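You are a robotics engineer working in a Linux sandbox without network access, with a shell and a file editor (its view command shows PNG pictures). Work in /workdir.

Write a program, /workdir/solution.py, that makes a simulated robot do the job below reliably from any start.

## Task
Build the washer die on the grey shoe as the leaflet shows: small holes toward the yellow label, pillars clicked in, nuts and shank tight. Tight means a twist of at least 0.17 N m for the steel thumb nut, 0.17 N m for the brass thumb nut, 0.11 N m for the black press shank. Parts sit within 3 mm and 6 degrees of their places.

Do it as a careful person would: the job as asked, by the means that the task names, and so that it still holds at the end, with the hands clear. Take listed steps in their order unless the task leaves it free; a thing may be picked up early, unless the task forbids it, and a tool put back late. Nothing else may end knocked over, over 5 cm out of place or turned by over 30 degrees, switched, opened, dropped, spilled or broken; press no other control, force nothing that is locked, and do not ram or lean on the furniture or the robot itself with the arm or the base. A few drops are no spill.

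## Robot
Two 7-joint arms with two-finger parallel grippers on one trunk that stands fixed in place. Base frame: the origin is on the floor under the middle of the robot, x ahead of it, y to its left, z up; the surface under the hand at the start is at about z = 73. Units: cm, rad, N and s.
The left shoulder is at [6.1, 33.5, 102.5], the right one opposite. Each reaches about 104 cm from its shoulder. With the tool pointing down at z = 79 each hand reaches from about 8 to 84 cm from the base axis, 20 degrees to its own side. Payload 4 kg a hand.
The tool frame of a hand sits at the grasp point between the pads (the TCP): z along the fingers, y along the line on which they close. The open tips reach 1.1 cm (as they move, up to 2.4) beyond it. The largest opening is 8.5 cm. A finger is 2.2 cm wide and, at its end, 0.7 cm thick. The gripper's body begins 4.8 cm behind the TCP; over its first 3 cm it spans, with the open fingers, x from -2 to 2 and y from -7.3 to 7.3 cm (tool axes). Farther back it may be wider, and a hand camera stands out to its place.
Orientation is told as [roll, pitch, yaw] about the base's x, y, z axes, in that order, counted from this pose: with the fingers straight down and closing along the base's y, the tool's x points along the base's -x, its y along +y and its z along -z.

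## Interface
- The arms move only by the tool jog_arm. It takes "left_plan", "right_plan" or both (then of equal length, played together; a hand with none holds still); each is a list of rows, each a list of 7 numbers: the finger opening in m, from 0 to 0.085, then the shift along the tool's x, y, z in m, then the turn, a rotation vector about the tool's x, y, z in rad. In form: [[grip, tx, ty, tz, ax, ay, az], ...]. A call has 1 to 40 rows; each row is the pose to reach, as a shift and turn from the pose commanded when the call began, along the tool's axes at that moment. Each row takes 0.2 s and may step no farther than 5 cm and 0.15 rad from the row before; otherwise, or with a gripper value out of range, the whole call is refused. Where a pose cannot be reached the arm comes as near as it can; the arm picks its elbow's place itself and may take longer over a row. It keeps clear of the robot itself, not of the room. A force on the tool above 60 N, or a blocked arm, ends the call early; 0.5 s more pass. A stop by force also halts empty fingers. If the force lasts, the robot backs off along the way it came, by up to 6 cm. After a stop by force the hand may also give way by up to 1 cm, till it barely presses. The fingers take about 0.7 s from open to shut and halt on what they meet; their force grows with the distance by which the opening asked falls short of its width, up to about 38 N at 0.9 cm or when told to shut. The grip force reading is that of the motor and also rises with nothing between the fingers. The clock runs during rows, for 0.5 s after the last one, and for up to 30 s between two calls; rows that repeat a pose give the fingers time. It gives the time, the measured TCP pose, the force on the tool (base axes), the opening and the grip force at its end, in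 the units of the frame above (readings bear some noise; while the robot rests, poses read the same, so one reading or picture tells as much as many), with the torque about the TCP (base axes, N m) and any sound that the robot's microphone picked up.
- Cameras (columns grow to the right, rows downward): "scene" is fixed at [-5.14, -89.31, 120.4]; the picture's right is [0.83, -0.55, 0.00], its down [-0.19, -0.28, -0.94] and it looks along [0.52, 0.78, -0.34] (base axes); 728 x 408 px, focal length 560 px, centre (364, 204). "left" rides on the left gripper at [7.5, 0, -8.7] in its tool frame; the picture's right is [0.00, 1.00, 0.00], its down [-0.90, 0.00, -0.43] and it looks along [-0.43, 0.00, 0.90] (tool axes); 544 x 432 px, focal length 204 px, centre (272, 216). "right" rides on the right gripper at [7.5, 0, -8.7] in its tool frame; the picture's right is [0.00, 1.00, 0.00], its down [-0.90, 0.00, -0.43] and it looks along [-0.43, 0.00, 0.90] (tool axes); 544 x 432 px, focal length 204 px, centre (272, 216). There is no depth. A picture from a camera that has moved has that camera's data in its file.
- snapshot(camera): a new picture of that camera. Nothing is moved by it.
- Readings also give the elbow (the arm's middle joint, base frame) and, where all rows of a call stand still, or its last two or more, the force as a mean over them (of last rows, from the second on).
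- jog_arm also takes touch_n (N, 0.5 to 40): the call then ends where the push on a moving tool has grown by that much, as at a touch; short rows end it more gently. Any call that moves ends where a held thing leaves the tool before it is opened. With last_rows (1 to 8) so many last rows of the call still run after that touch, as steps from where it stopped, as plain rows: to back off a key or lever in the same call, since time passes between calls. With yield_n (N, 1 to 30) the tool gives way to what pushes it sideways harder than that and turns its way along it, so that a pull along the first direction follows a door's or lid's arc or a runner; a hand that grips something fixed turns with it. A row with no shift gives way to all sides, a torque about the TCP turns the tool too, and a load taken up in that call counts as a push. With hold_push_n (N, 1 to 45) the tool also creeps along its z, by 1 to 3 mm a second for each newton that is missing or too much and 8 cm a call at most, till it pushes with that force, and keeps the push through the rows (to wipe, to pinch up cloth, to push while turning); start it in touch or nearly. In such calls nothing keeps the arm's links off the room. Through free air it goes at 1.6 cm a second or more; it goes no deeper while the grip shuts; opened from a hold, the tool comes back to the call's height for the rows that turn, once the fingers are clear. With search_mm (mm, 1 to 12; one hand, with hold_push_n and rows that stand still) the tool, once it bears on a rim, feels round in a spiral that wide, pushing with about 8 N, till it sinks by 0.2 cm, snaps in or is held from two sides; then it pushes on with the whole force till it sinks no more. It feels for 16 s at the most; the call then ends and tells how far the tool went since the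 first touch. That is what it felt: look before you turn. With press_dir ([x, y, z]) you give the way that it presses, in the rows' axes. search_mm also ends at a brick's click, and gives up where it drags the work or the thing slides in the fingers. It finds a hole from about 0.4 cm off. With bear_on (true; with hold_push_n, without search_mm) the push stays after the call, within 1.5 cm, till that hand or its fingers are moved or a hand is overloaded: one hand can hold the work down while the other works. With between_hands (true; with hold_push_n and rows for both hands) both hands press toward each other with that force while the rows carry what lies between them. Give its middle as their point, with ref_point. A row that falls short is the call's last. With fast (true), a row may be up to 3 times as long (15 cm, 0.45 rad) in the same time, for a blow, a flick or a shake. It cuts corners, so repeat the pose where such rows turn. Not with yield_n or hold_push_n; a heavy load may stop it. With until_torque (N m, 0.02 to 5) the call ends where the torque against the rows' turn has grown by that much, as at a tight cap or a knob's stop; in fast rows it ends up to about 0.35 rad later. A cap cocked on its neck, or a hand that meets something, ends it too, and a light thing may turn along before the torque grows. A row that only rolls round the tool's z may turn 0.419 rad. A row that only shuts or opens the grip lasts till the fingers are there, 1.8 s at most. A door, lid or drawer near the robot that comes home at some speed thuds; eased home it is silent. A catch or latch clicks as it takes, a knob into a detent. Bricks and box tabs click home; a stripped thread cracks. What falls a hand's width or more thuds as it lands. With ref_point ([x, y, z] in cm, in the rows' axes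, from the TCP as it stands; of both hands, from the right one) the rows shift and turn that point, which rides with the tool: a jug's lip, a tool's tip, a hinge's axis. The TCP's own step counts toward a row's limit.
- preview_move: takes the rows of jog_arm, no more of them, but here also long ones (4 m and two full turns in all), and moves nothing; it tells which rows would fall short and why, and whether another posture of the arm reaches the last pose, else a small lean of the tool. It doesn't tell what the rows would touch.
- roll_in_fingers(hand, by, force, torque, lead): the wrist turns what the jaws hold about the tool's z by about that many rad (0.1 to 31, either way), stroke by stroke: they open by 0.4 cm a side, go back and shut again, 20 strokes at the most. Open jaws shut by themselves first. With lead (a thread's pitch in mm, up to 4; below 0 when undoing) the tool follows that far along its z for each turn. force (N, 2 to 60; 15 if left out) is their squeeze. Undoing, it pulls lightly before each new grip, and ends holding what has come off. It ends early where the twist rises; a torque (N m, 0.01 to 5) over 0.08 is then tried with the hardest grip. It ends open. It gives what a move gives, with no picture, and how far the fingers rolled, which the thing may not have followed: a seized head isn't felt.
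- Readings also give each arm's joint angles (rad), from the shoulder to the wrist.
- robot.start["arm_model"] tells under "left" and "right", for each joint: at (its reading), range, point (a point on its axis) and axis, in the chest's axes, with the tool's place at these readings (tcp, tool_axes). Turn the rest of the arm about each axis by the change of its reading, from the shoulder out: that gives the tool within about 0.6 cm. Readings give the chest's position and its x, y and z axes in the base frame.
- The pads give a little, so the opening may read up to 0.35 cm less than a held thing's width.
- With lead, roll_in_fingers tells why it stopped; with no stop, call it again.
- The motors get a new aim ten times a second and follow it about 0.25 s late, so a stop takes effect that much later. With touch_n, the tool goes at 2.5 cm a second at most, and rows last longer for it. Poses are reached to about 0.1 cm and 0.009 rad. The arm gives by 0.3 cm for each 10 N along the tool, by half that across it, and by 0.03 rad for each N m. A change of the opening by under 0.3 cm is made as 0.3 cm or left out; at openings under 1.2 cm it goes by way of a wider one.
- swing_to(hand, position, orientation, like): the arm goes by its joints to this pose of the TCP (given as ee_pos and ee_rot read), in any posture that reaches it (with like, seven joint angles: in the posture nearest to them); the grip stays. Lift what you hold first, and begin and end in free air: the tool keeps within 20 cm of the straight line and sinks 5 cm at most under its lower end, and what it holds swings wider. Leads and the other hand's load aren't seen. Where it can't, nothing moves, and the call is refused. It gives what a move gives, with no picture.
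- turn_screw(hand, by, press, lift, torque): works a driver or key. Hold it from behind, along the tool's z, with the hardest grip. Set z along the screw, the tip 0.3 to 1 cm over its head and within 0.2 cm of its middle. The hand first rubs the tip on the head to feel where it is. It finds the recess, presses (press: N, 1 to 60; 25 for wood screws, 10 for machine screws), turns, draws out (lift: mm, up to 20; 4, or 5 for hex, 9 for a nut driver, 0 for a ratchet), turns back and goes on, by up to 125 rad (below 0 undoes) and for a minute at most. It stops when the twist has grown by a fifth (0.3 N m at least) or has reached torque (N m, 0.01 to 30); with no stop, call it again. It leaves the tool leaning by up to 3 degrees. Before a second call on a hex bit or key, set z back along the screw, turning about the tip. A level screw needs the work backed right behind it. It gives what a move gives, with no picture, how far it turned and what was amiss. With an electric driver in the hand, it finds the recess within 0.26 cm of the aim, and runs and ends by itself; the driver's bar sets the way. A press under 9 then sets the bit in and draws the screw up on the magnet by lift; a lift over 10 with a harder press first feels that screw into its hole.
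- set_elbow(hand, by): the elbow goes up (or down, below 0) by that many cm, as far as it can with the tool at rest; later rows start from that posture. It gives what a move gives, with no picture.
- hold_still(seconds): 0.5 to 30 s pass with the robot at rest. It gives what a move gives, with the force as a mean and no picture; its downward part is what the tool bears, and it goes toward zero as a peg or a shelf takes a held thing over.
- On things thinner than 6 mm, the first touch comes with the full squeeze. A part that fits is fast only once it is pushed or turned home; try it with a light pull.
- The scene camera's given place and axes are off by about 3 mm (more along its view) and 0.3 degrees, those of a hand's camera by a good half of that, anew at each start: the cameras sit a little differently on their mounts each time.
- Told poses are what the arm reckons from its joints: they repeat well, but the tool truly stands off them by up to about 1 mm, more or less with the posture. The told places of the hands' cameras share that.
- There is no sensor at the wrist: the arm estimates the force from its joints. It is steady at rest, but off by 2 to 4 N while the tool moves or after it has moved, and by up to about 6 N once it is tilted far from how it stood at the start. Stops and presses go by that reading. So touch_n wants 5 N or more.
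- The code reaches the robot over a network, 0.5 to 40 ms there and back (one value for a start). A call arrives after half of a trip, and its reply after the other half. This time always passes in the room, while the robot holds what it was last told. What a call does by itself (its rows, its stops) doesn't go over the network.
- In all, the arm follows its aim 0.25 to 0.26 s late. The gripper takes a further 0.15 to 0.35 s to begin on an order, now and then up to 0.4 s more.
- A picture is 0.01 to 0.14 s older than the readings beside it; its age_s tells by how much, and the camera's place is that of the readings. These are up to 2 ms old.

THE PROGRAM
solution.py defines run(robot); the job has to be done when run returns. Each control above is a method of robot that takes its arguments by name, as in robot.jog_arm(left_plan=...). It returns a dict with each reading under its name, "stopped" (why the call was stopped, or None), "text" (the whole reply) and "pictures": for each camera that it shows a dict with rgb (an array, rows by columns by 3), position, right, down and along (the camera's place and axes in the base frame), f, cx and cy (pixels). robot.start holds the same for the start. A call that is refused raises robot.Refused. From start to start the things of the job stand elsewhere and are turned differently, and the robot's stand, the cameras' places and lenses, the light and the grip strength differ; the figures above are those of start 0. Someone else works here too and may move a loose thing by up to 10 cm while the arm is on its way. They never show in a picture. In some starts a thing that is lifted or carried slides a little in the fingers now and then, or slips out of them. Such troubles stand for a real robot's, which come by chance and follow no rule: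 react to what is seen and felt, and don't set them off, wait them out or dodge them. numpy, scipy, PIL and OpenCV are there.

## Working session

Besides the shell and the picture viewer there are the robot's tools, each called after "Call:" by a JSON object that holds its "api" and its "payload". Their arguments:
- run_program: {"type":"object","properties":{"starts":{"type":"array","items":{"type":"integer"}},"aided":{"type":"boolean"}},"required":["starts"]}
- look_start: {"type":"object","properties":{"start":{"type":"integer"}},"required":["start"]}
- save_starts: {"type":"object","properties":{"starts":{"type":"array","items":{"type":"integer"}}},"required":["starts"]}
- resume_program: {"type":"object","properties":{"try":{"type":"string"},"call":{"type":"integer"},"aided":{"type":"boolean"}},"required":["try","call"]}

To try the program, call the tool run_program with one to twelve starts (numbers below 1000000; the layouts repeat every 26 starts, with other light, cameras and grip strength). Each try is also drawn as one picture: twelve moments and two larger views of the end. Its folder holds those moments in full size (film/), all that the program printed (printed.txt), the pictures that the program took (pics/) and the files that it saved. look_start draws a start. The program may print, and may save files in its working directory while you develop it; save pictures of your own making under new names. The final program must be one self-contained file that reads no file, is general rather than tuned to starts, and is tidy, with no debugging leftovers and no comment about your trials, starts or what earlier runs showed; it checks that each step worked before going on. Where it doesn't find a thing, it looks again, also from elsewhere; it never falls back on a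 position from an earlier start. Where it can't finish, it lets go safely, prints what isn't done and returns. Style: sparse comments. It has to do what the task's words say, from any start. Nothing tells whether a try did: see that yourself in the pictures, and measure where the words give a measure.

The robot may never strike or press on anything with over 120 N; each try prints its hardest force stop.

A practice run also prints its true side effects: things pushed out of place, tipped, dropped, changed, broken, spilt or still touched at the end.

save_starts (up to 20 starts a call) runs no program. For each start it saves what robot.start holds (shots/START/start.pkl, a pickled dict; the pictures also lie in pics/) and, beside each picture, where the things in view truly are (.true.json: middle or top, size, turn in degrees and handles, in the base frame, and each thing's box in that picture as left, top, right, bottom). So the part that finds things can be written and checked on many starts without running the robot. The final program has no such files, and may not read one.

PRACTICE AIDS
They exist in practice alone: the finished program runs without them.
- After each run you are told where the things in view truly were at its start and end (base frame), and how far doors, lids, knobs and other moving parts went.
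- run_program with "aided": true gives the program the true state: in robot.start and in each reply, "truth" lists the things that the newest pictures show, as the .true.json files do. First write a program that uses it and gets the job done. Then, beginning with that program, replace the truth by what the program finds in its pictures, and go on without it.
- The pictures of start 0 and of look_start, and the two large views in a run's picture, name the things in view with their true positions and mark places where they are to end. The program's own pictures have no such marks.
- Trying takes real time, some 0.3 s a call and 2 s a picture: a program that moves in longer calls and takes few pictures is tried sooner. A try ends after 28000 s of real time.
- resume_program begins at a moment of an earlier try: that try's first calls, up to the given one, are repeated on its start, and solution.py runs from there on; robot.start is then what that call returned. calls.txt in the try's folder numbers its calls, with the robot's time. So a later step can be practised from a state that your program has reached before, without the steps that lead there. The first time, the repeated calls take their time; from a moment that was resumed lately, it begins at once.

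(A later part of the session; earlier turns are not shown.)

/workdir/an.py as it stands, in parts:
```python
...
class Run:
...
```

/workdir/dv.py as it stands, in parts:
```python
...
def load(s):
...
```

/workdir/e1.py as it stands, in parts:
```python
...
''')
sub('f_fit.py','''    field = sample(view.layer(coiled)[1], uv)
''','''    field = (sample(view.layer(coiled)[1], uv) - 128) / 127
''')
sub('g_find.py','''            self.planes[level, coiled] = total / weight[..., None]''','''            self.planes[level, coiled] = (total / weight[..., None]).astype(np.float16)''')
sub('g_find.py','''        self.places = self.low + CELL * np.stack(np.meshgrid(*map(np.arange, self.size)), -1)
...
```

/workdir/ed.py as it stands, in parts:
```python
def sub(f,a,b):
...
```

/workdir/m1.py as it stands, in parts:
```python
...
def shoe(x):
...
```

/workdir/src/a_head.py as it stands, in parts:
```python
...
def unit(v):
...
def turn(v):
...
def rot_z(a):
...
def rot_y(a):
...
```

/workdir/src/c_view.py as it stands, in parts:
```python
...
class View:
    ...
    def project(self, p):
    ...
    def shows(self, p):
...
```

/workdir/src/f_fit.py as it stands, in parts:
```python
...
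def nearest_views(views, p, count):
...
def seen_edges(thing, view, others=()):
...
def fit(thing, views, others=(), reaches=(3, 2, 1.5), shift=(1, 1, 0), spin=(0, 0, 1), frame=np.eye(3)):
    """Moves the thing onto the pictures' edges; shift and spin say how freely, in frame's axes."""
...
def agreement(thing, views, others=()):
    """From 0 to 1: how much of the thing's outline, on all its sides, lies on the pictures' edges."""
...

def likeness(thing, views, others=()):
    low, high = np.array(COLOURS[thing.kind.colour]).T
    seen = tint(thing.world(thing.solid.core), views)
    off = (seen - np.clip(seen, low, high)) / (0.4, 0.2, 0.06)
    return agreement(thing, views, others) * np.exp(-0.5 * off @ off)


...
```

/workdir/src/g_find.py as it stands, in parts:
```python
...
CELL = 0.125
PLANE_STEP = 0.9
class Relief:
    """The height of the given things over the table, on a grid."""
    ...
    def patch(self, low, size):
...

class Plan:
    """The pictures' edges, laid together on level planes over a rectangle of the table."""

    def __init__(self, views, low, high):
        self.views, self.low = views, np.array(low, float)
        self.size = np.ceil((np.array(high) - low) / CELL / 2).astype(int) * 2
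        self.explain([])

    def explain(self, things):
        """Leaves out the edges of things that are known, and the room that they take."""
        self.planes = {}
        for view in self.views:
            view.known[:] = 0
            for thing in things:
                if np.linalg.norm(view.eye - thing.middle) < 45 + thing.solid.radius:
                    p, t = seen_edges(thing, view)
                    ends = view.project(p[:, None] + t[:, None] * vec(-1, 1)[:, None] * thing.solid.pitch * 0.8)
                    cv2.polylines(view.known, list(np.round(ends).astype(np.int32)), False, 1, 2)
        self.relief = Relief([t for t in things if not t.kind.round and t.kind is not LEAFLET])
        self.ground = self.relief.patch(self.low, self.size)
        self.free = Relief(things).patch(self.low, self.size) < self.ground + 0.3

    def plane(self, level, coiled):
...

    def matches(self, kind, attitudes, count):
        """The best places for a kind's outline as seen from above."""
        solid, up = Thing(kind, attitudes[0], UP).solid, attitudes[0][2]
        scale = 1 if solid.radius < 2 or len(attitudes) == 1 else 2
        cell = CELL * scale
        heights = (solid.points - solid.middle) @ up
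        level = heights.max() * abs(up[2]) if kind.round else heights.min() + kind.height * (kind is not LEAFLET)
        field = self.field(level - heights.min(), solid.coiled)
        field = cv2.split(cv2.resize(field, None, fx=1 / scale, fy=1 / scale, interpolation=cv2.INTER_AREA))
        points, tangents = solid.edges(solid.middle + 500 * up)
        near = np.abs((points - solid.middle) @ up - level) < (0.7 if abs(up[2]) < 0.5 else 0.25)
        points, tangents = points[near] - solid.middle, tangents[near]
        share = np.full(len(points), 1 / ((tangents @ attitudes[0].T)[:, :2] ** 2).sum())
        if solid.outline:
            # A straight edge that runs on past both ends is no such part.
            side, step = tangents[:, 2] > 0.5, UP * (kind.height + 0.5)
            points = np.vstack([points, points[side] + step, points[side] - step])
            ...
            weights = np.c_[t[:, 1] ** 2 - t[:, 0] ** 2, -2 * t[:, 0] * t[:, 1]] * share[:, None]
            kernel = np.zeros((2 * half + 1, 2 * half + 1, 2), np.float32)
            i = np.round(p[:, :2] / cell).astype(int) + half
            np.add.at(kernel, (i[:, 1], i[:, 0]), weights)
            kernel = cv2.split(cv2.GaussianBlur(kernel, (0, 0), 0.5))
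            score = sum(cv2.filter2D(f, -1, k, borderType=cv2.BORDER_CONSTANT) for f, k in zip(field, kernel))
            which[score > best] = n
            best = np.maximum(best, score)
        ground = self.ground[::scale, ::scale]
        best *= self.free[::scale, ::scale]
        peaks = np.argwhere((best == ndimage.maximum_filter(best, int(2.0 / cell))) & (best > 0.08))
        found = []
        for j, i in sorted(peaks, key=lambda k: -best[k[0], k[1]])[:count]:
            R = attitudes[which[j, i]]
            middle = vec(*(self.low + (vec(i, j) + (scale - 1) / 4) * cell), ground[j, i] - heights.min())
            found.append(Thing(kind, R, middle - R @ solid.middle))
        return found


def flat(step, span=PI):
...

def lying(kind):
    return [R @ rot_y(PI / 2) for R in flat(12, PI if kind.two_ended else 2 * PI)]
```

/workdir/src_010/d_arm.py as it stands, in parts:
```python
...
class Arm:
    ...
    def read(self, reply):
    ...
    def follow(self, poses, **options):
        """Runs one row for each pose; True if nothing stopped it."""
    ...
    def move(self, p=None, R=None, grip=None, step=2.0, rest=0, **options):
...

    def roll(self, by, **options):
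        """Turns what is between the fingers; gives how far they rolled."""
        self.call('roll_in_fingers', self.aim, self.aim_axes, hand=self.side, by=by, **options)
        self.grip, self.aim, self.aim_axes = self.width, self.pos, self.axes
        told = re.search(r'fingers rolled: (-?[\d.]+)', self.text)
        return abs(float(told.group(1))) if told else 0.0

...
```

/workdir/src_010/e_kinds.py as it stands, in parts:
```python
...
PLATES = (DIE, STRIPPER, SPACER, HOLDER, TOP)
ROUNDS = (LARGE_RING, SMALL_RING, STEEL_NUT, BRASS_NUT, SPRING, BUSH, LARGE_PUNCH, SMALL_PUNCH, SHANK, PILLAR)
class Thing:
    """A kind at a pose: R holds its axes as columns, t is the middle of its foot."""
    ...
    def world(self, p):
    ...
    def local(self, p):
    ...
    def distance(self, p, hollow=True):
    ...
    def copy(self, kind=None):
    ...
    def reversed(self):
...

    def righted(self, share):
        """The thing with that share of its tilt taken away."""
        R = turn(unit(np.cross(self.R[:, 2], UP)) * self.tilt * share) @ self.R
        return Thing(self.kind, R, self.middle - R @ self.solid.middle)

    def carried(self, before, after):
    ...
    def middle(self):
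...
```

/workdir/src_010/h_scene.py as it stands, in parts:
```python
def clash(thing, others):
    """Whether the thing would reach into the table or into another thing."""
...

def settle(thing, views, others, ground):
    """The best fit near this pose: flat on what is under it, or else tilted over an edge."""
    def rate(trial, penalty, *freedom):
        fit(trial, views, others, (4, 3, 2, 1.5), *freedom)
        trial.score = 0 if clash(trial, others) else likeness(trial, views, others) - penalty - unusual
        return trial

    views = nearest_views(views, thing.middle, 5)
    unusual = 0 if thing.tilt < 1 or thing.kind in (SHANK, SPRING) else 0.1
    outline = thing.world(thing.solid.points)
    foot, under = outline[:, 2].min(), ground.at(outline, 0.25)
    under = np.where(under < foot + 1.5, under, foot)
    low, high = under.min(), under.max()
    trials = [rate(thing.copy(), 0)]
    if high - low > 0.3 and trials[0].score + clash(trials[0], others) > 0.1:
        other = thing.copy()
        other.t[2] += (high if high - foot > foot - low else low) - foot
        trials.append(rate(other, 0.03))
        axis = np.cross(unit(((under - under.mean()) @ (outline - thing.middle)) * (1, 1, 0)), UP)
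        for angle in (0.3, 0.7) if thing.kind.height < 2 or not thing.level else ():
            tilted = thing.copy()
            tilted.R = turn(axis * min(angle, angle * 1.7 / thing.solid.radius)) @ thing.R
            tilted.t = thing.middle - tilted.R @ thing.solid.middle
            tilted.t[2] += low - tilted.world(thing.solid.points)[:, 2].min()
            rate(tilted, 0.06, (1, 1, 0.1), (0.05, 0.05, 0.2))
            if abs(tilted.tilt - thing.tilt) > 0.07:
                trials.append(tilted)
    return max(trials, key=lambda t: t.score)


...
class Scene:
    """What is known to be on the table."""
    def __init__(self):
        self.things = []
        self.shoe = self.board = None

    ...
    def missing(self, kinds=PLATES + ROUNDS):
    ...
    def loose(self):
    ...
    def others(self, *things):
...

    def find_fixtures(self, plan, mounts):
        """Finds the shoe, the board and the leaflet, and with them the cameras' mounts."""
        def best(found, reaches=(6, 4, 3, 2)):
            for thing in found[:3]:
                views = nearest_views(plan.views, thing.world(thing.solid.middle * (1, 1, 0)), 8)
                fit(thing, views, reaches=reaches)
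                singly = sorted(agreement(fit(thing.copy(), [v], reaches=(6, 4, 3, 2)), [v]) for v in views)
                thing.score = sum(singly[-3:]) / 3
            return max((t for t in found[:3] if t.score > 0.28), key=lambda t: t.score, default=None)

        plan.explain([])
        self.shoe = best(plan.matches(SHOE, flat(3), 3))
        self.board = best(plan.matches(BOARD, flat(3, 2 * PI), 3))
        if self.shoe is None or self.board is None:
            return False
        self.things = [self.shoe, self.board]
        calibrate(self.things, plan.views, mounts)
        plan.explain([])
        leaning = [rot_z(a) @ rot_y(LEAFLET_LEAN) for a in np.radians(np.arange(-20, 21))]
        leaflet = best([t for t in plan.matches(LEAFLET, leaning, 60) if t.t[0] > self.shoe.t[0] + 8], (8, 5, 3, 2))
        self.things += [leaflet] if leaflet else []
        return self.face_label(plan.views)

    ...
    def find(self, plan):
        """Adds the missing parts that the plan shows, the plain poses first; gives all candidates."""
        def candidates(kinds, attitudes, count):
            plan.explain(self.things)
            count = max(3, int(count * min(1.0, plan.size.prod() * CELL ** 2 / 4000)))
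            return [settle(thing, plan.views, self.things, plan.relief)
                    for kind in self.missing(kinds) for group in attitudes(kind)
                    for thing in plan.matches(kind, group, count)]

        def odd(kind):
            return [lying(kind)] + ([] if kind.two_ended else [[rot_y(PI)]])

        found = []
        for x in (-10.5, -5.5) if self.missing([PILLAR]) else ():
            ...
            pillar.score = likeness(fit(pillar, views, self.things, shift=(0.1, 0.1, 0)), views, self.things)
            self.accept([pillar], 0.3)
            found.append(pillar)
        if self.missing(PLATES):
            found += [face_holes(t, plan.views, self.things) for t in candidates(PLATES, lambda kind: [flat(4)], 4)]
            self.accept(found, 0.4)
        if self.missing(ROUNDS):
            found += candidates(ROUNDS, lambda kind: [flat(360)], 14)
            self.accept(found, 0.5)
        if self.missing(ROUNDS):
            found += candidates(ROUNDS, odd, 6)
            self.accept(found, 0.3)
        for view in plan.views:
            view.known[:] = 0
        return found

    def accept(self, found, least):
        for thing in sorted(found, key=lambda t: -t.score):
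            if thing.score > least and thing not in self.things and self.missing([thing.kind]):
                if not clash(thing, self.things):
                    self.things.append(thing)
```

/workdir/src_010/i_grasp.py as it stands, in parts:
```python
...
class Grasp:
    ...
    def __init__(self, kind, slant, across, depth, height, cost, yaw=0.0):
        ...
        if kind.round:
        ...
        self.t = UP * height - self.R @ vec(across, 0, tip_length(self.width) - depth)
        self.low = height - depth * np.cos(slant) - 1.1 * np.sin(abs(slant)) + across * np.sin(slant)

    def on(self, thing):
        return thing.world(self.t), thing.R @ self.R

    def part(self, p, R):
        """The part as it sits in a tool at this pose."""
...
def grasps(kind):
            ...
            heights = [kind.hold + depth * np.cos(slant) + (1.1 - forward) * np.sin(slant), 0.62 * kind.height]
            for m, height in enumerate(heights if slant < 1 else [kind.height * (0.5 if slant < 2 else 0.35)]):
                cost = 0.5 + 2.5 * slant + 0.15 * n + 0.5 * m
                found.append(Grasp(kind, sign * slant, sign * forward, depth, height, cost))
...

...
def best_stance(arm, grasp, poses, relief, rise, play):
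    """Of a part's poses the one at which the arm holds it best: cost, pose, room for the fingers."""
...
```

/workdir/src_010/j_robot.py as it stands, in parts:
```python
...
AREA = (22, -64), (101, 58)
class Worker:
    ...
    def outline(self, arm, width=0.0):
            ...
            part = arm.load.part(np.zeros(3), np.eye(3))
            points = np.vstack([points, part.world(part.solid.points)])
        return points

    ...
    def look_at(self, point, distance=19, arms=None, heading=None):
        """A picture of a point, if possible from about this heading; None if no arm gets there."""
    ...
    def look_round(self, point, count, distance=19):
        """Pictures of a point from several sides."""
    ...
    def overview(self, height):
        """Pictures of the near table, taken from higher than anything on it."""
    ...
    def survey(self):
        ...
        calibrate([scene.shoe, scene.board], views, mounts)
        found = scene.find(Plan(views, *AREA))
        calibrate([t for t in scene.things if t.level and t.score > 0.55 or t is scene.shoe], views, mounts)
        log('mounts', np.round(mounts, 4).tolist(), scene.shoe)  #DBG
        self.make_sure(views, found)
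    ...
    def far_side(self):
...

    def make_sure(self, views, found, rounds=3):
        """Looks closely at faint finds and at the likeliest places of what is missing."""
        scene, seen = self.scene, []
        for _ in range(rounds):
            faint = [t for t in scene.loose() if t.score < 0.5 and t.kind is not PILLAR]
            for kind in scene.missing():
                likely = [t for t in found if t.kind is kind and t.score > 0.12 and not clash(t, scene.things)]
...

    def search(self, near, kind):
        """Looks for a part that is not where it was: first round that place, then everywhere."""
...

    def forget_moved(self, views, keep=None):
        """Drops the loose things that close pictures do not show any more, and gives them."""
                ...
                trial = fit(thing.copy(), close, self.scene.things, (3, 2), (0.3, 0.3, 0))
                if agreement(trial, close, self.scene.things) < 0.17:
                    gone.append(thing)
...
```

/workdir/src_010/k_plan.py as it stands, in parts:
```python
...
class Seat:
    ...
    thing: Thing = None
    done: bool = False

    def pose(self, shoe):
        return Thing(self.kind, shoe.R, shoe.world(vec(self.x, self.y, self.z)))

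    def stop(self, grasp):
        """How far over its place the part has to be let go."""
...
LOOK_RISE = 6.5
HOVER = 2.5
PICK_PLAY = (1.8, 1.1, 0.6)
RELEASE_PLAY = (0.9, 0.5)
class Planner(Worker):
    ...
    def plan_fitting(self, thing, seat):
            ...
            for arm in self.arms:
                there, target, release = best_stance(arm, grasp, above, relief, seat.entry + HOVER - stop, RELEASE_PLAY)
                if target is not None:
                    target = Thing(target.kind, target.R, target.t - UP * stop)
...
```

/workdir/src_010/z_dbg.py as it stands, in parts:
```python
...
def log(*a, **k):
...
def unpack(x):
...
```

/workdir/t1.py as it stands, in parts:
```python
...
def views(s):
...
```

```bash
cd /workdir && cat > e2.py <<'E'
from ed import sub
# ---- colour as a separate factor
sub('f_fit.py','''def likeness(thing, views, others=()):
    low, high''','''def hue_match(thing, views):
    low, high''')
sub('f_fit.py','''    return agreement(thing, views, others) * np.exp(-0.5 * off @ off)
''','''    return np.exp(-0.5 * off @ off)


def likeness(thing, views, others=()):
    return agreement(thing, views, others) * hue_match(thing, views)
''')
sub('e_kinds.py','''    def righted(self, share):
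        """The thing with that share of its tilt taken away."""
        R = turn(unit(np.cross(self.R[:, 2], UP)) * self.tilt * share) @ self.R
        return Thing(self.kind, R, self.middle - R @ self.solid.middle)
''','''    def tilted(self, spin):
        R = turn(spin) @ self.R
        return Thing(self.kind, R, self.middle - R @ self.solid.middle)

    def righted(self, share):
        """The thing with that share of its tilt taken away."""
        return self.tilted(unit(np.cross(self.R[:, 2], UP)) * self.tilt * share)
''')
# ---- matches on a given plane
sub('g_find.py','''    def matches(self, kind, attitudes, count):
        """The best places for a kind's outline as seen from above."""''','''    def matches(self, kind, attitudes, count, plane=None):
        """The best places for a kind's outline as seen from above: on what is known, or in the plane given."""''')
sub('g_find.py','''        field = self.field(level - heights.min(), solid.coiled)
''','''        if plane is None:
            field, ground, free = self.field(level - heights.min(), solid.coiled), self.ground, self.free
        else:
            field = self.plane(plane, solid.coiled).astype(np.float32)
            ground = np.full_like(self.ground, TABLE + 0.35 + plane * PLANE_STEP - level + heights.min())
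            free = (ground > TABLE - 0.5) & (ground < ndimage.maximum_filter(self.tops, int(2 * solid.radius / CELL)) + 1)
''')
sub('g_find.py','''        self.ground = self.relief.patch(self.low, self.size)
        self.free = Relief(things).patch(self.low, self.size) < self.ground + 0.3
''','''        self.ground, self.tops = (relief.patch(self.low, self.size) for relief in (self.relief, Relief(things)))
        self.free = self.tops < self.ground + 0.3
''')
sub('g_find.py','''        ground = self.ground[::scale, ::scale]
        best *= self.free[::scale, ::scale]
''','''        best *= free[::scale, ::scale]
''')
sub('g_find.py','''ground[j, i] - heights.min())
            found.append(Thing(kind, R, middle - R @ solid.middle))
''','''ground[j * scale, i * scale] - heights.min())
            found.append(Thing(kind, R, middle - R @ solid.middle))
            found[-1].score = best[j, i]
''')
sub('g_find.py','''def lying(kind):
    return [R @ rot_y(PI / 2) for R in flat(12, PI if kind.two_ended else 2 * PI)]
''','''def plain(kind):
    return [flat(360 if kind.round else 4)]


def odd(kind):
    """Groups of attitudes of a turned part that has fallen over."""
    lying = [R @ rot_y(PI / 2) for R in flat(12, PI if kind.two_ended else 2 * PI)]
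    return [lying] + [[rot_y(PI)]] * (not kind.two_ended) if kind.round else []


def right_hue(things, views, count):
    """The first so many of the things whose colour the pictures bear out."""
    return list(itertools.islice((t for t in things if hue_match(t, nearest_views(views, t.middle, 3)) > 0.1), count))
''')
sub('h_scene.py','''            tilted = thing.copy()
            tilted.R = turn(axis * min(angle, angle * 1.7 / thing.solid.radius)) @ thing.R
            tilted.t = thing.middle - tilted.R @ thing.solid.middle
''','''            tilted = thing.tilted(axis * min(angle, angle * 1.7 / thing.solid.radius))
''')
sub('h_scene.py','''def settle(''','''def rests(thing, others):
    """Whether the thing touches the table or another thing."""
    p = thing.world(thing.solid.points)
    return p[:, 2].min() < TABLE + 0.35 or any(
        min(o.distance(p).min(), thing.distance(o.world(o.solid.points)).min()) < 0.35 for o in others)


def settle(''')
sub('h_scene.py','''        self.things = []
        self.shoe''','''        self.things, self.refuted = [], []
        self.shoe''')
sub('h_scene.py','''    def find_fixtures(''','''    def refute(self, thing):
        """Drops a thing; a find of its kind at that place counts for less from now on."""
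        self.things = self.others(thing)
        self.refuted.append(thing)

    def find_fixtures(''')
sub('h_scene.py','''                    for thing in plan.matches(kind, group, count)]

        def odd(kind):
            return [lying(kind)] + ([] if kind.two_ended else [[rot_y(PI)]])
''','''                    for thing in right_hue(plan.matches(kind, group, 10 * count), plan.views, count)]
''')
sub('h_scene.py','self.accept([pillar], 0.3)','self.accept([pillar], 0.45)')
sub('h_scene.py','candidates(PLATES, lambda kind: [flat(4)], 4)','candidates(PLATES, plain, 4)')
sub('h_scene.py','candidates(ROUNDS, lambda kind: [flat(360)], 14)','candidates(ROUNDS, plain, 14)')
sub('h_scene.py','''            found += candidates(ROUNDS, odd, 6)
            self.accept(found, 0.3)
''','''            found += candidates(ROUNDS, odd, 8)
            self.accept(found, 0.3)
''')
sub('h_scene.py','''    def accept(self, found, least):
        for thing in sorted(found, key=lambda t: -t.score):
            if thing.score > least and thing not in self.things and self.missing([thing.kind]):
''','''    def find_fallen(self, kind, views, low, high, least):
        """Looks for a part at any height and tilt, as when it has dropped on the work."""
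        starts, found = [], []
        for some in [views] if kind.round else [[v] for v in views[:3]]:
            plan = Plan(some, low, high)
            plan.explain(self.things)
            for plane, group in itertools.product(range(0, 16, 2 - kind.round), plain(kind) + odd(kind)):
                starts += plan.matches(kind, group, 2, plane)
        Plan(views, low, high).explain(self.things)
        for thing in right_hue(sorted(starts, key=lambda t: -t.score), views, 24 if kind.round else 10):
            close = nearest_views(views, thing.middle, 4)
            axes = [thing.R[:, 1]] + [thing.R[:, 0]] * (thing.tilt < 1)
            for spin in [np.zeros(3)] + [a * axis for axis in axes for a in (0.35, -0.35)]:
                trial = fit(thing.tilted(spin), close, self.things, (8, 5, 3, 2, 1.5), (1, 1, 1), (0.3, 0.3, 0.3))
                if rests(trial, self.things) and not clash(trial, self.things):
                    trial.score = likeness(trial, close, self.things)
                    found.append(trial)
        log('  fallen', sorted(found, key=lambda t: -t.score)[:3])  #DBG
        self.accept(found, least)
        for view in views:
            view.known[:] = 0

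    def find_seated(self, places, views):
        """Adds the part if it has dropped into one of these places."""
        Plan(views, places[0].t[:2], places[0].t[:2] + 1).explain(self.things)
        for thing in places:
            close = nearest_views(views, thing.middle, 4)
            fit(thing, close, self.things, (3, 2, 1.5), (0.03, 0.03, 0.15), (0, 0, 0))
            thing.score = likeness(thing, close, self.things)
        log('  seated?', places)  #DBG
        best = max(places, key=lambda t: t.score)
        self.things += [best] * (best.score > 0.4)
        for view in views:
            view.known[:] = 0

    def accept(self, found, least):
        def worth(thing):
            return thing.score - 0.12 * sum(t.kind is thing.kind and np.linalg.norm(t.middle - thing.middle) < 1
                                            for t in self.refuted)

        for thing in sorted(found, key=lambda t: -worth(t)):
            if worth(thing) > least and thing not in self.things and self.missing([thing.kind]):
''')
E
python3 e2.py && python3 b1.py 010_start10 010_start0 && cat > b3.py <<'E'
# seat hypotheses: with the part there, and with the seat still empty
from an import *
for name in sys.argv[1:]:
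    r=Run(name); out={}
    N=[x for x in r.notes if x[0]=='seated']
    for a,b in zip(N,N[1:]+[None]):
        v=r.view(a[1],a[5]); S=Scene(); S.things=[unpack(t) for t in a[8]]; me=unpack(a[7])
        def score(things,t):
            Plan([v],t.t[:2],t.t[:2]+1).explain(things); t=fit(t.copy(),[v],things,(3,2,1.5),(.03,.03,.15),(0,0,0))
            return round(float(likeness(t,[v],things)),2) if v.shows(t.middle[None])[0] else None
        rest=[t for t in S.things if not(t.kind is me.kind and np.linalg.norm(t.t-me.t)<.01)]
        out.setdefault(me.kind.name,[[],[]])[0].append(score(rest,me))
        if b:
            nx=unpack(b[7])
            if not any(t.kind is nx.kind and np.linalg.norm(t.t-nx.t)<.01 for t in S.things): out.setdefault(nx.kind.name,[[],[]])[1].append(score(S.things,nx))
    print(name,out)
E
python3 b3.py 010_start0 010_start3 010_start7 010_start9
```

```text
010_start10 45 views 52s rss 299 missing ['press shank']
   shsho:0.59 boboa:0.72 lelea:0.89 gupil:0.58 gupil:0.62 topla:0.87 stpla:0.79 pupla:0.77 dipla:0.76 sppla:0.66 dispr:0.87 brnut:0.85 stnut:0.81 larin:0.78 smrin:0.78 gubus:0.74 brnut:0.69 gubus:0.68 stnut:0.61 dispr:0.77 lapun:0.47 smpun:0.40
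010_start0 45 views 50s rss 367 missing []
   shsho:0.63 boboa:0.68 lelea:0.97 gupil:0.56 gupil:0.54 topla:0.84 pupla:0.81 sppla:0.81 stpla:0.80 dipla:0.72 brnut:0.83 dispr:0.78 stnut:0.75 gubus:0.73 larin:0.73 dispr:0.73 brnut:0.71 gubus:0.68 smrin:0.67 stnut:0.55 prsha:0.63 lapun:0.50 smpun:0.49
010_start0 {'die plate': [[0.67], []], 'large die ring': [[0.38], [-0.02]], 'small die ring': [[0.28], [-0.02]], 'stripper plate': [[0.73], [0.05]], 'steel thumb nut': [[0.6, 0.6], [0.0, None]], 'guide pillar': [[0.69, 0.3], [None, -0.12]], 'die spring': [[0.45, 0.63], [-0.0, -0.0]], 'guide bush': [[0.38, 0.47], [None, -0.0]], 'punch plate': [[0.67], [None]], 'large punch': [[0.26], [0.01]], 'small punch': [[0.12], [0.02]], 'spacer plate': [[0.49], [0.0]], 'top plate': [[0.35], [-0.0]], 'brass thumb nut': [[0.41, 0.4], [-0.0, None]], 'press shank': [[0.29], [-0.0]]}
010_start3 {'die plate': [[0.77], []], 'large die ring': [[0.26, 0.27], [-0.0]], 'small die ring': [[0.09], [0.02]], 'stripper plate': [[0.73], [0.02]], 'steel thumb nut': [[0.66, 0.56], [-0.01, 0.0]], 'guide pillar': [[0.36, 0.41], [-0.08, -0.06]], 'die spring': [[0.58, 0.58], [-0.0, None]], 'guide bush': [[0.39, 0.39], [0.03, None]], 'punch plate': [[0.68, None], [0.08]], 'large punch': [[0.34], [0.0]], 'small punch': [[0.07], [-0.04]], 'spacer plate': [[0.51], [-0.0]], 'top plate': [[0.45], [-0.0]], 'brass thumb nut': [[0.4, 0.38], [0.0, None]], 'press shank': [[0.27], [-0.0]]}
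010_start7 {'die plate': [[0.85], []], 'large die ring': [[0.51], [0.1]], 'small die ring': [[0.23], [-0.02]], 'stripper plate': [[0.71], [0.02]], 'steel thumb nut': [[0.67, 0.51, None, 0.55], [-0.02, -0.09]], 'guide pillar': [[0.57, 0.45], [0.01, -0.03]], 'die spring': [[0.57, 0.65], [-0.0, -0.0]], 'guide bush': [[0.44, 0.53], [0.17, 0.02]], 'punch plate': [[0.69], [-0.02]], 'large punch': [[0.54], [0.07]], 'small punch': [[0.05], [0.1]], 'spacer plate': [[0.53], [0.0]], 'top plate': [[0.51], [-0.0]], 'brass thumb nut': [[0.25, 0.44], [-0.0, -0.0]], 'press shank': [[0.33], [-0.0]]}
010_start9 {'die plate': [[0.77], []], 'large die ring': [[0.27], [0.02]], 'small die ring': [[0.24], [-0.0]], 'stripper plate': [[0.68], [0.02]], 'steel thumb nut': [[0.49, 0.54], [-0.0, -0.0]], 'guide pillar': [[0.34, 0.44], [-0.05, -0.03]], 'die spring': [[0.56, 0.43], [None, 0.0]], 'guide bush': [[0.26, 0.39], [None, -0.0]], 'punch plate': [[0.7], [0.01]], 'large punch': [[0.39], [0.08]], 'small punch': [[0.0], [0.12]], 'spacer plate': [[0.52], [0.0]], 'top plate': [[0.47], [-0.0]], 'brass thumb nut': [[0.26, 0.36], [0.0, -0.0]], 'press shank': [[0.44], [-0.0]]}
```

```bash
cd /workdir && sed -i 's/Plan(\[v\],t.t\[:2\],t.t\[:2\]+1).explain(things); //' b3.py && python3 b3.py 010_start0 010_start3 010_start7 010_start9 | sed "s/'//g" && cat > b2.py <<'E'
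from b1 import *
r=Run('010_start10'); T,M=pickle.load(open('v/s10.pkl','rb'))
V=[r.view(n,M[r.vn[n][2]]) for n in r.order[:45]]
S=Scene(); S.things=[unpack(t) for t in T]; S.shoe,S.board=S.things[:2]
P=Plan(V,*AREA); P.explain(S.things)
c=right_hue(P.matches(SHANK,odd(SHANK)[0],80),V,80)
for i,t in enumerate(c[:12]): print(i,t,hue_match(t,nearest_views(V,t.middle,3)).round(2),settle(t,V,S.things,P.relief))
t0=time.time(); S.find_fallen(SHANK,nearest_views(V,vec(76,-34,74),5),(60,-50),(90,-20),.4); print(time.time()-t0)
E
python3 b2.py
```

```text
010_start0 {die plate: [[0.66], []], large die ring: [[0.75], [0.44]], small die ring: [[0.71], [0.6]], stripper plate: [[0.81], [0.1]], steel thumb nut: [[0.69, 0.68], [0.0, None]], guide pillar: [[0.71, 0.29], [None, -0.11]], die spring: [[0.57, 0.6], [-0.0, -0.0]], guide bush: [[0.43, 0.61], [None, 0.0]], punch plate: [[0.75], [None]], large punch: [[0.48], [0.1]], small punch: [[0.61], [0.24]], spacer plate: [[0.6], [0.0]], top plate: [[0.86], [0.0]], brass thumb nut: [[0.63, 0.66], [0.0, None]], press shank: [[0.65], [-0.0]]}
010_start3 {die plate: [[0.76], []], large die ring: [[0.63, 0.55], [0.49]], small die ring: [[0.65], [0.64]], stripper plate: [[0.75], [0.09]], steel thumb nut: [[0.78, 0.79], [-0.03, -0.05]], guide pillar: [[0.52, 0.47], [0.0, -0.1]], die spring: [[0.6, 0.64], [-0.0, None]], guide bush: [[0.55, 0.54], [0.06, None]], punch plate: [[0.75, None], [0.12]], large punch: [[0.55], [-0.31]], small punch: [[0.44], [0.19]], spacer plate: [[0.68], [0.0]], top plate: [[0.83], [0.0]], brass thumb nut: [[0.71, 0.69], [0.0, None]], press shank: [[0.68], [-0.0]]}
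010_start7 {die plate: [[0.83], []], large die ring: [[0.83], [0.56]], small die ring: [[0.81], [0.55]], stripper plate: [[0.77], [0.1]], steel thumb nut: [[0.76, 0.74, None, 0.77], [-0.05, -0.16]], guide pillar: [[0.59, 0.43], [0.06, 0.0]], die spring: [[0.63, 0.66], [-0.0, -0.0]], guide bush: [[0.65, 0.69], [0.31, 0.05]], punch plate: [[0.81], [0.02]], large punch: [[0.62], [0.15]], small punch: [[0.69], [0.27]], spacer plate: [[0.74], [0.0]], top plate: [[0.82], [0.0]], brass thumb nut: [[0.84, 0.82], [-0.0, -0.0]], press shank: [[0.69], [-0.0]]}
010_start9 {die plate: [[0.77], []], large die ring: [[0.55], [0.51]], small die ring: [[0.78], [0.29]], stripper plate: [[0.77], [0.09]], steel thumb nut: [[0.71, 0.58], [0.0, -0.01]], guide pillar: [[0.51, 0.39], [-0.01, -0.06]], die spring: [[0.62, 0.59], [None, -0.0]], guide bush: [[0.5, 0.53], [None, 0.0]], punch plate: [[0.76], [0.03]], large punch: [[0.62], [0.16]], small punch: [[0.47], [0.22]], spacer plate: [[0.64], [0.0]], top plate: [[0.81], [0.0]], brass thumb nut: [[0.7, 0.67], [-0.0, -0.0]], press shank: [[0.6], [-0.0]]}
0 <press shank [ 72.56 -54.44  74.2 ] tilt 90 yaw -168.0 s 0.41> 1.0 <press shank [ 72.53 -54.41  74.2 ] tilt 90 yaw -155.8 s 0.17>
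1 <press shank [ 46.06 -58.69  74.2 ] tilt 90 yaw -96.0 s 0.40> 0.74 <press shank [ 45.97 -58.66  74.2 ] tilt 90 yaw -61.4 s 0.17>
2 <press shank [ 80.31 -60.94  74.2 ] tilt 90 yaw 84.0 s 0.40> 0.42 <press shank [ 80.14 -60.94  74.2 ] tilt 90 yaw 79.3 s 0.03>
3 <press shank [ 38.06 -58.69  74.2 ] tilt 90 yaw -96.0 s 0.39> 0.63 <press shank [ 38.11 -58.74  74.2 ] tilt 90 yaw -60.1 s 0.09>
4 <press shank [ 82.06 -54.44  74.2 ] tilt 90 yaw -12.0 s 0.39> 1.0 <press shank [ 82.02 -54.41  74.2 ] tilt 90 yaw -19.9 s 0.08>
5 <press shank [ 71.06 -58.94  74.2 ] tilt 90 yaw -84.0 s 0.39> 0.59 <press shank [ 71.09 -58.77  74.2 ] tilt 90 yaw -78.7 s 0.08>
6 <press shank [ 76.81 -54.44  74.2 ] tilt 90 yaw -12.0 s 0.38> 1.0 <press shank [ 76.81 -54.41  74.2 ] tilt 90 yaw -31.1 s 0.11>
7 <press shank [ 70.06 -54.44  74.2 ] tilt 90 yaw -12.0 s 0.38> 1.0 <press shank [ 70.06 -54.45  74.2 ] tilt 90 yaw -17.8 s 0.15>
8 <press shank [ 81.81 -58.94  74.2 ] tilt 90 yaw -96.0 s 0.38> 0.87 <press shank [ 81.86 -58.79  74.2 ] tilt 90 yaw 84.5 s 0.03>
9 <press shank [ 80.31 -58.94  74.2 ] tilt 90 yaw -96.0 s 0.38> 0.44 <press shank [ 80.36 -58.81  74.2 ] tilt 90 yaw 68.8 s 0.07>
10 <press shank [ 65.81 -54.44  74.2 ] tilt 90 yaw -12.0 s 0.38> 1.0 <press shank [ 65.87 -54.42  74.2 ] tilt 90 yaw -19.3 s 0.13>
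11 <press shank [ 40.56 -58.69  74.2 ] tilt 90 yaw -96.0 s 0.37> 0.7 <press shank [ 40.55 -58.76  74.2 ] tilt 90 yaw 79.7 s 0.10>Traceback (most recent call last):
  File "/workdir/b2.py", line 8, in <module>
    t0=time.time(); S.find_fallen(SHANK,nearest_views(V,vec(76,-34,74),5),(60,-50),(90,-20),.4); print(time.time()-t0)
                    ~~~~~~~~~~~~~^^^^^^^^^^^^^^^^^^^^^^^^^^^^^^^^^^^^^^^^^^^^^^^^^^^^^^^^^^^^^^
  File "/workdir/src/h_scene.py", line 151, in find_fallen
    axes = [thing.R[:, 1]] + [thing.R[:, 0]] * (thing.tilt < 1)
                             ~~~~~~~~~~~~~~~~^~~~~~~~~~~~~~~~~~
TypeError: can't multiply sequence by non-int of type 'numpy.bool'
```

```bash
cd /workdir && cat > e3.py <<'E'
from ed import sub
sub('g_find.py','''def right_hue(things, views, count):
    """The first so many of the things whose colour the pictures bear out."""
    return list(itertools.islice((t for t in things if hue_match(t, nearest_views(views, t.middle, 3)) > 0.1), count))
''','''def shortlist(things, views, count):
    """The best so many of the things whose colour the pictures bear out; those in a crowd count for less."""
    chosen, things = [], list(things)
    places, scores = np.array([t.middle for t in things]), vec(*(t.score for t in things))
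    while len(chosen) < count and scores.any():
        k = scores.argmax()
        scores[k] = 0
        if hue_match(things[k], nearest_views(views, places[k], 3)) > 0.1:
            chosen.append(things[k])
            scores[np.linalg.norm(places - places[k], axis=1) < 15] *= 0.93
    return chosen
''')
sub('h_scene.py','right_hue(plan.matches(kind, group, 10 * count), plan.views, count)','shortlist(plan.matches(kind, group, 15 * count), plan.views, count)')
sub('h_scene.py','right_hue(sorted(starts, key=lambda t: -t.score), views, 24 if kind.round else 10)','shortlist(starts, views, 24 if kind.round else 10)')
sub('h_scene.py','''            axes = [thing.R[:, 1]] + [thing.R[:, 0]] * (thing.tilt < 1)
''','''            axes = thing.R.T[:2] if thing.tilt < 1 else thing.R.T[1:2]
''')
E
python3 e3.py; sed -i 's/right_hue(P.matches(SHANK,odd(SHANK)\[0\],80),V,80)/shortlist(P.matches(SHANK,odd(SHANK)[0],120),V,12)/' b2.py; python3 b2.py | cut -c1-330; python3 - <<'E'
import glob,json,numpy as np
for s in range(13):
    f=glob.glob(f'/workdir/shots/{s}/pics/*scene*.true.json')
    if not f: print(s,'none'); continue
    T=json.load(open(f[0])); T=T if isinstance(T,list) else T.get('things',T)
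    c=np.array([t.get('centre') or t.get('top') for t in T]); print(s,len(T),c.min(0)[:2],c.max(0)[:2],end=' | ')
E
```

```text
0 <press shank [ 72.56 -54.44  74.2 ] tilt 90 yaw -168.0 s 0.41> 1.0 <press shank [ 72.53 -54.41  74.2 ] tilt 90 yaw -155.8 s 0.17>
1 <press shank [ 46.06 -58.69  74.2 ] tilt 90 yaw -96.0 s 0.40> 0.74 <press shank [ 45.97 -58.66  74.2 ] tilt 90 yaw -61.4 s 0.17>
2 <press shank [ 80.31 -60.94  74.2 ] tilt 90 yaw 84.0 s 0.40> 0.42 <press shank [ 80.14 -60.94  74.2 ] tilt 90 yaw 79.3 s 0.03>
3 <press shank [ 38.06 -58.69  74.2 ] tilt 90 yaw -96.0 s 0.39> 0.63 <press shank [ 38.11 -58.74  74.2 ] tilt 90 yaw -60.1 s 0.09>
4 <press shank [ 65.81 -54.44  74.2 ] tilt 90 yaw -12.0 s 0.38> 1.0 <press shank [ 65.87 -54.42  74.2 ] tilt 90 yaw -19.3 s 0.13>
5 <press shank [ 82.06 -54.44  74.2 ] tilt 90 yaw -12.0 s 0.39> 1.0 <press shank [ 82.02 -54.41  74.2 ] tilt 90 yaw -19.9 s 0.08>
6 <press shank [ 76.31 -34.19  74.2 ] tilt 90 yaw -180.0 s 0.34> 1.0 <press shank [ 76.46 -33.89  75.1 ] tilt 90 yaw 179.5 s 0.24>
7 <press shank [ 40.56 -58.69  74.2 ] tilt 90 yaw -96.0 s 0.37> 0.7 <press shank [ 40.55 -58.76  74.2 ] tilt 90 yaw 79.7 s 0.10>
8 <press shank [ 81.81 -58.94  74.2 ] tilt 90 yaw -96.0 s 0.38> 0.87 <press shank [ 81.86 -58.79  74.2 ] tilt 90 yaw 84.5 s 0.03>
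9 <press shank [ 61.56 -27.94  75.1 ] tilt 90 yaw -12.0 s 0.30> 0.98 <press shank [ 61.4  -27.99  75.1 ] tilt 90 yaw -6.7 s 0.00>
10 <press shank [ 43.06 -58.69  74.2 ] tilt 90 yaw -96.0 s 0.36> 0.68 <press shank [ 42.98 -58.73  74.2 ] tilt 90 yaw -89.8 s 0.06>
11 <press shank [ 98.56 -54.44  74.2 ] tilt 90 yaw -168.0 s 0.29> 1.0 <press shank [ 98.57 -54.4   74.2 ] tilt 90 yaw -44.1 s 0.09>
  fallen [<press shank [ 76.32 -33.89  75.23] tilt 92 yaw -179.3 s 0.56>, <press shank [ 76.33 -33.89  75.23] tilt 92 yaw -179.5 s 0.56>, <press shank [ 76.33 -33.89  75.23] tilt 92 yaw 176.8 s 0.56>]
6.828711748123169
0 16 [ 31.1 -50.4] [70.7 30.7] | 1 16 [ 35.9 -36.9] [77.7 39.9] | 2 16 [ 31.3 -36.6] [71.2 42.9] | 3 16 [ 36.3 -54.8] [84.6 26.9] | 4 16 [ 37.3 -52.4] [86.4 30.2] | 5 16 [ 37. -29.] [80.5 51.6] | 6 16 [ 36.2 -57.2] [78.5 30.9] | 7 16 [ 35.  -37.1] [88.8 44.4] | 8 16 [ 46.  -53.1] [95.5 26.9] | 9 16 [ 39.5 -38.4] [78.9 45.2] | 10 16 [ 38.5 -39.6] [89.5 45. ] | 11 16 [ 38.2 -46.4] [82.4 34.9] | 12 16 [ 36.4 -49.3] [87.2 42.6] | 
```

```bash
cd /workdir && cat > e4.py <<'E'
from ed import sub
sub('h_scene.py','''    views = nearest_views(views, thing.middle, 5)
    unusual =''','''    views = nearest_views(views, thing.middle, 5)
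    if thing.kind.round and not thing.kind.two_ended and not thing.level:
        thing = max(thing, thing.reversed(), key=lambda t: agreement(fit(t.copy(), views, others, (4, 2)), views, others))
    unusual =''')
sub('h_scene.py','''        Plan(views, low, high).explain(self.things)
        for thing in shortlist''','''        mark_known(views, self.things)
        for thing in shortlist''')
sub('h_scene.py','''        self.accept(found, least)
        for view in views:
            view.known[:] = 0
''','''        self.accept(found, least)
        mark_known(views, [])
''')
sub('h_scene.py','''        Plan(views, places[0].t[:2], places[0].t[:2] + 1).explain(self.things)
''','''        flush = places[0].kind in (LARGE_RING, SMALL_RING)
        mark_known(views, self.things * flush)
''')
sub('h_scene.py','''        self.things += [best] * (best.score > 0.4)
        for view in views:
            view.known[:] = 0
''','''        if best.score > (0.15 if flush else 0.38):
            best.score = max(best.score, 0.5)
            self.things.append(best)
        mark_known(views, [])
''')
sub('h_scene.py','''        for view in plan.views:
            view.known[:] = 0
        return found
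''','''        mark_known(plan.views, [])
        return found
''')
sub('g_find.py','''        for view in self.views:
            view.known[:] = 0
            for thing in things:
                if np.linalg.norm(view.eye - thing.middle) < 45 + thing.solid.radius:
                    p, t = seen_edges(thing, view)
                    ends = view.project(p[:, None] + t[:, None] * vec(-1, 1)[:, None] * thing.solid.pitch * 0.8)
                    cv2.polylines(view.known, list(np.round(ends).astype(np.int32)), False, 1, 2)
''','''        mark_known(self.views, things)
''')
sub('g_find.py','''class Plan:''','''def mark_known(views, things):
    """Marks the edges of these things in the pictures, so that they count for no other."""
    for view in views:
        view.known[:] = 0
        for thing in things:
            if np.linalg.norm(view.eye - thing.middle) < 45 + thing.solid.radius:
                p, t = seen_edges(thing, view)
                ends = view.project(p[:, None] + t[:, None] * vec(-1, 1)[:, None] * thing.solid.pitch * 0.8)
                cv2.polylines(view.known, list(np.round(ends).astype(np.int32)), False, 1, 2)


class Plan:''')
# ---- slides
sub('i_grasp.py','''+ across * np.sin(slant)

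''','''+ across * np.sin(slant)
        self.slack = 0.8 * min(3.5, kind.height - self.low)  # how far the part can slide down and stay held
        self.hover = max(2.5, self.slack + 0.8)

''')
sub('i_grasp.py','''            for m, height in enumerate(heights if slant < 1 else [kind.height * (0.5 if slant < 2 else 0.35)]):
''','''            if slant > 1:
                heights = kind.height * (vec(0.5, 0.72, 0.3) if slant < 2 else vec(0.35))
            for m, height in enumerate(heights):
''')
sub('j_robot.py','''            points = np.vstack([points, part.world(part.solid.points)])
''','''            edges = part.world(part.solid.points)
            points = np.vstack([points, edges, edges - arm.load.slack * arm.axes[2]])
''')
sub('j_robot.py','''    def make_sure(self, views, found, rounds=3):
        """Looks closely at faint finds and at the likeliest places of what is missing."""
        scene, seen = self.scene, []
        for _ in range(rounds):
            faint = [t for t in scene.loose() if t.score < 0.5 and t.kind is not PILLAR]
''','''    def make_sure(self, views, found, known=(), area=AREA):
        """Looks closely at faint new finds and at the likeliest places of what is missing."""
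        scene, seen = self.scene, []
        for _ in range(3):
            faint = [t for t in scene.loose() if t.score < 0.47 and t not in known]
''')
sub('j_robot.py','''            found = scene.find(Plan(views, *AREA))

''','''            found = scene.find(Plan(views, *area))

''')
s=open('src/j_robot.py').read()
a,b=s.index('    def search('),s.index('    def forget_moved(')
s=s[:a]+'''    def search(self, near, kind, seated):
        """Looks for a part that is not where it was: round that place, in its seats, then everywhere."""
        scene, views = self.scene, []
        near = vec(*near[:2], TABLE + 1)
        ring = [near + 11 * rot_z(a)[0] for a in np.arange(5) * 2 * PI / 5]
        for span, least in ((15, 0.5), (24, 0.42), (200, 0.33)):
            if span == 15:
                views += self.look_round(near, 3, 27)
            elif span == 24:
                views += [self.look_at(np.clip(p, (28, -56, 0), (96, 54, 99)), 28) for p in ring]
            else:
                views += self.overview(104) + self.far_side()
            views = [v for v in views if v is not None]
            area = np.maximum(near[:2] - span, AREA[0]), np.minimum(near[:2] + span, AREA[1])
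            self.forget_moved(views)
            known = list(scene.things)
            if seated and span == 15 and np.linalg.norm(near - scene.shoe.t) < 20:
                views += self.look_round(np.mean([t.middle for t in seated], axis=0), 2, 21)
                scene.find_seated(seated, views)
            found = scene.find(Plan(views, *area))
            if not any(t.kind is kind and t.score > least for t in scene.others(*known)):
                faint = [t for t in scene.others(*known) if t.kind is kind]
                scene.things = scene.others(*faint)
                scene.find_fallen(kind, views, *area, max([least] + [t.score for t in faint]))
                scene.accept(faint, 0.3)
            log('search', span, scene.others(*known), 'missing', [k.name for k in scene.missing()])  #DBG
            self.make_sure(views, found if span > 24 else [], known, area)
            if not scene.missing([kind]):
                return

'''+s[b:]
open('src/j_robot.py','w').write(s)
sub('j_robot.py','''                if agreement(trial, close, self.scene.things) < 0.17:''','''                if agreement(trial, close, self.scene.things) < min(0.17, 0.25 * thing.score):''')
sub('k_plan.py','''HOVER = 2.5
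''','')
sub('k_plan.py','''                there, target, release = best_stance(arm, grasp, above, relief, seat.entry + HOVER - stop, RELEASE_PLAY)
''','''                rise = seat.entry + grasp.hover - stop
                there, target, release = best_stance(arm, grasp, above, relief, rise, RELEASE_PLAY)
''')
sub('k_plan.py','''    done: bool = False
''','''    done: bool = False
    fell_in: bool = False
''')
sub('k_plan.py','''    def stop(self''','''    def takes(self, thing, shoe):
        """Whether a part lies in this seat, or so that a push will put it there."""
        place = self.pose(shoe)
        off, R = place.local(thing.middle) - thing.solid.middle, place.R.T @ thing.R
        upright = (abs(R[2, 2]) if self.kind.two_ended else R[2, 2]) > 0.99
        in_line = self.kind.round or (abs(R[0, 0]) if self.kind is TOP else R[0, 0]) > 0.99
        low = -0.3 < off[2] < (0.8 if self.push else 0.3)
        return thing.kind is self.kind and not self.torque and upright and in_line and low and np.hypot(*off[:2]) < 0.25

    def stop(self''')
# ---- arm
sub('d_arm.py','''    def roll(self''','''    def feel_round(self, force=9):
        """Lets the arm's own spiral search find the hole under the load."""
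        self.move(rest=2, hold_push_n=force, search_mm=4, press_dir=(-UP @ self.aim_axes).tolist())
        self.aim = self.pos - UP * self.GIVE * force * (not self.stopped)

    def rock(self, axis):
        """Bears down on the load while rocking it about a level axis."""
        p = vec(*self.aim[:2], self.pos[2])
        R, tilts = self.aim_axes, (0, 0) + (0.035, 0.035, -0.035, -0.035) * 8 + (0, 0)
        depths = np.r_[0.6, np.linspace(1.15, 1.6, len(tilts) - 1)]
        self.follow([(p - UP * depth, turn(axis * tilt) @ R) for depth, tilt in zip(depths, tilts)])
        self.move(vec(*p[:2], self.pos[2]), R, step=0.5)

    def roll(self''')
E
python3 e4.py && grep -n "HOVER" src/*.py
```

```text
src/l_job.py:138:        p = p + UP * (seat.entry + HOVER)
src/l_job.py:166:        arm.move(*pose(centre, max(left(), seat.entry + HOVER)), rest=1)
src/l_job.py:195:        arm.lift(seat.entry + HOVER - level, 0.4)
```

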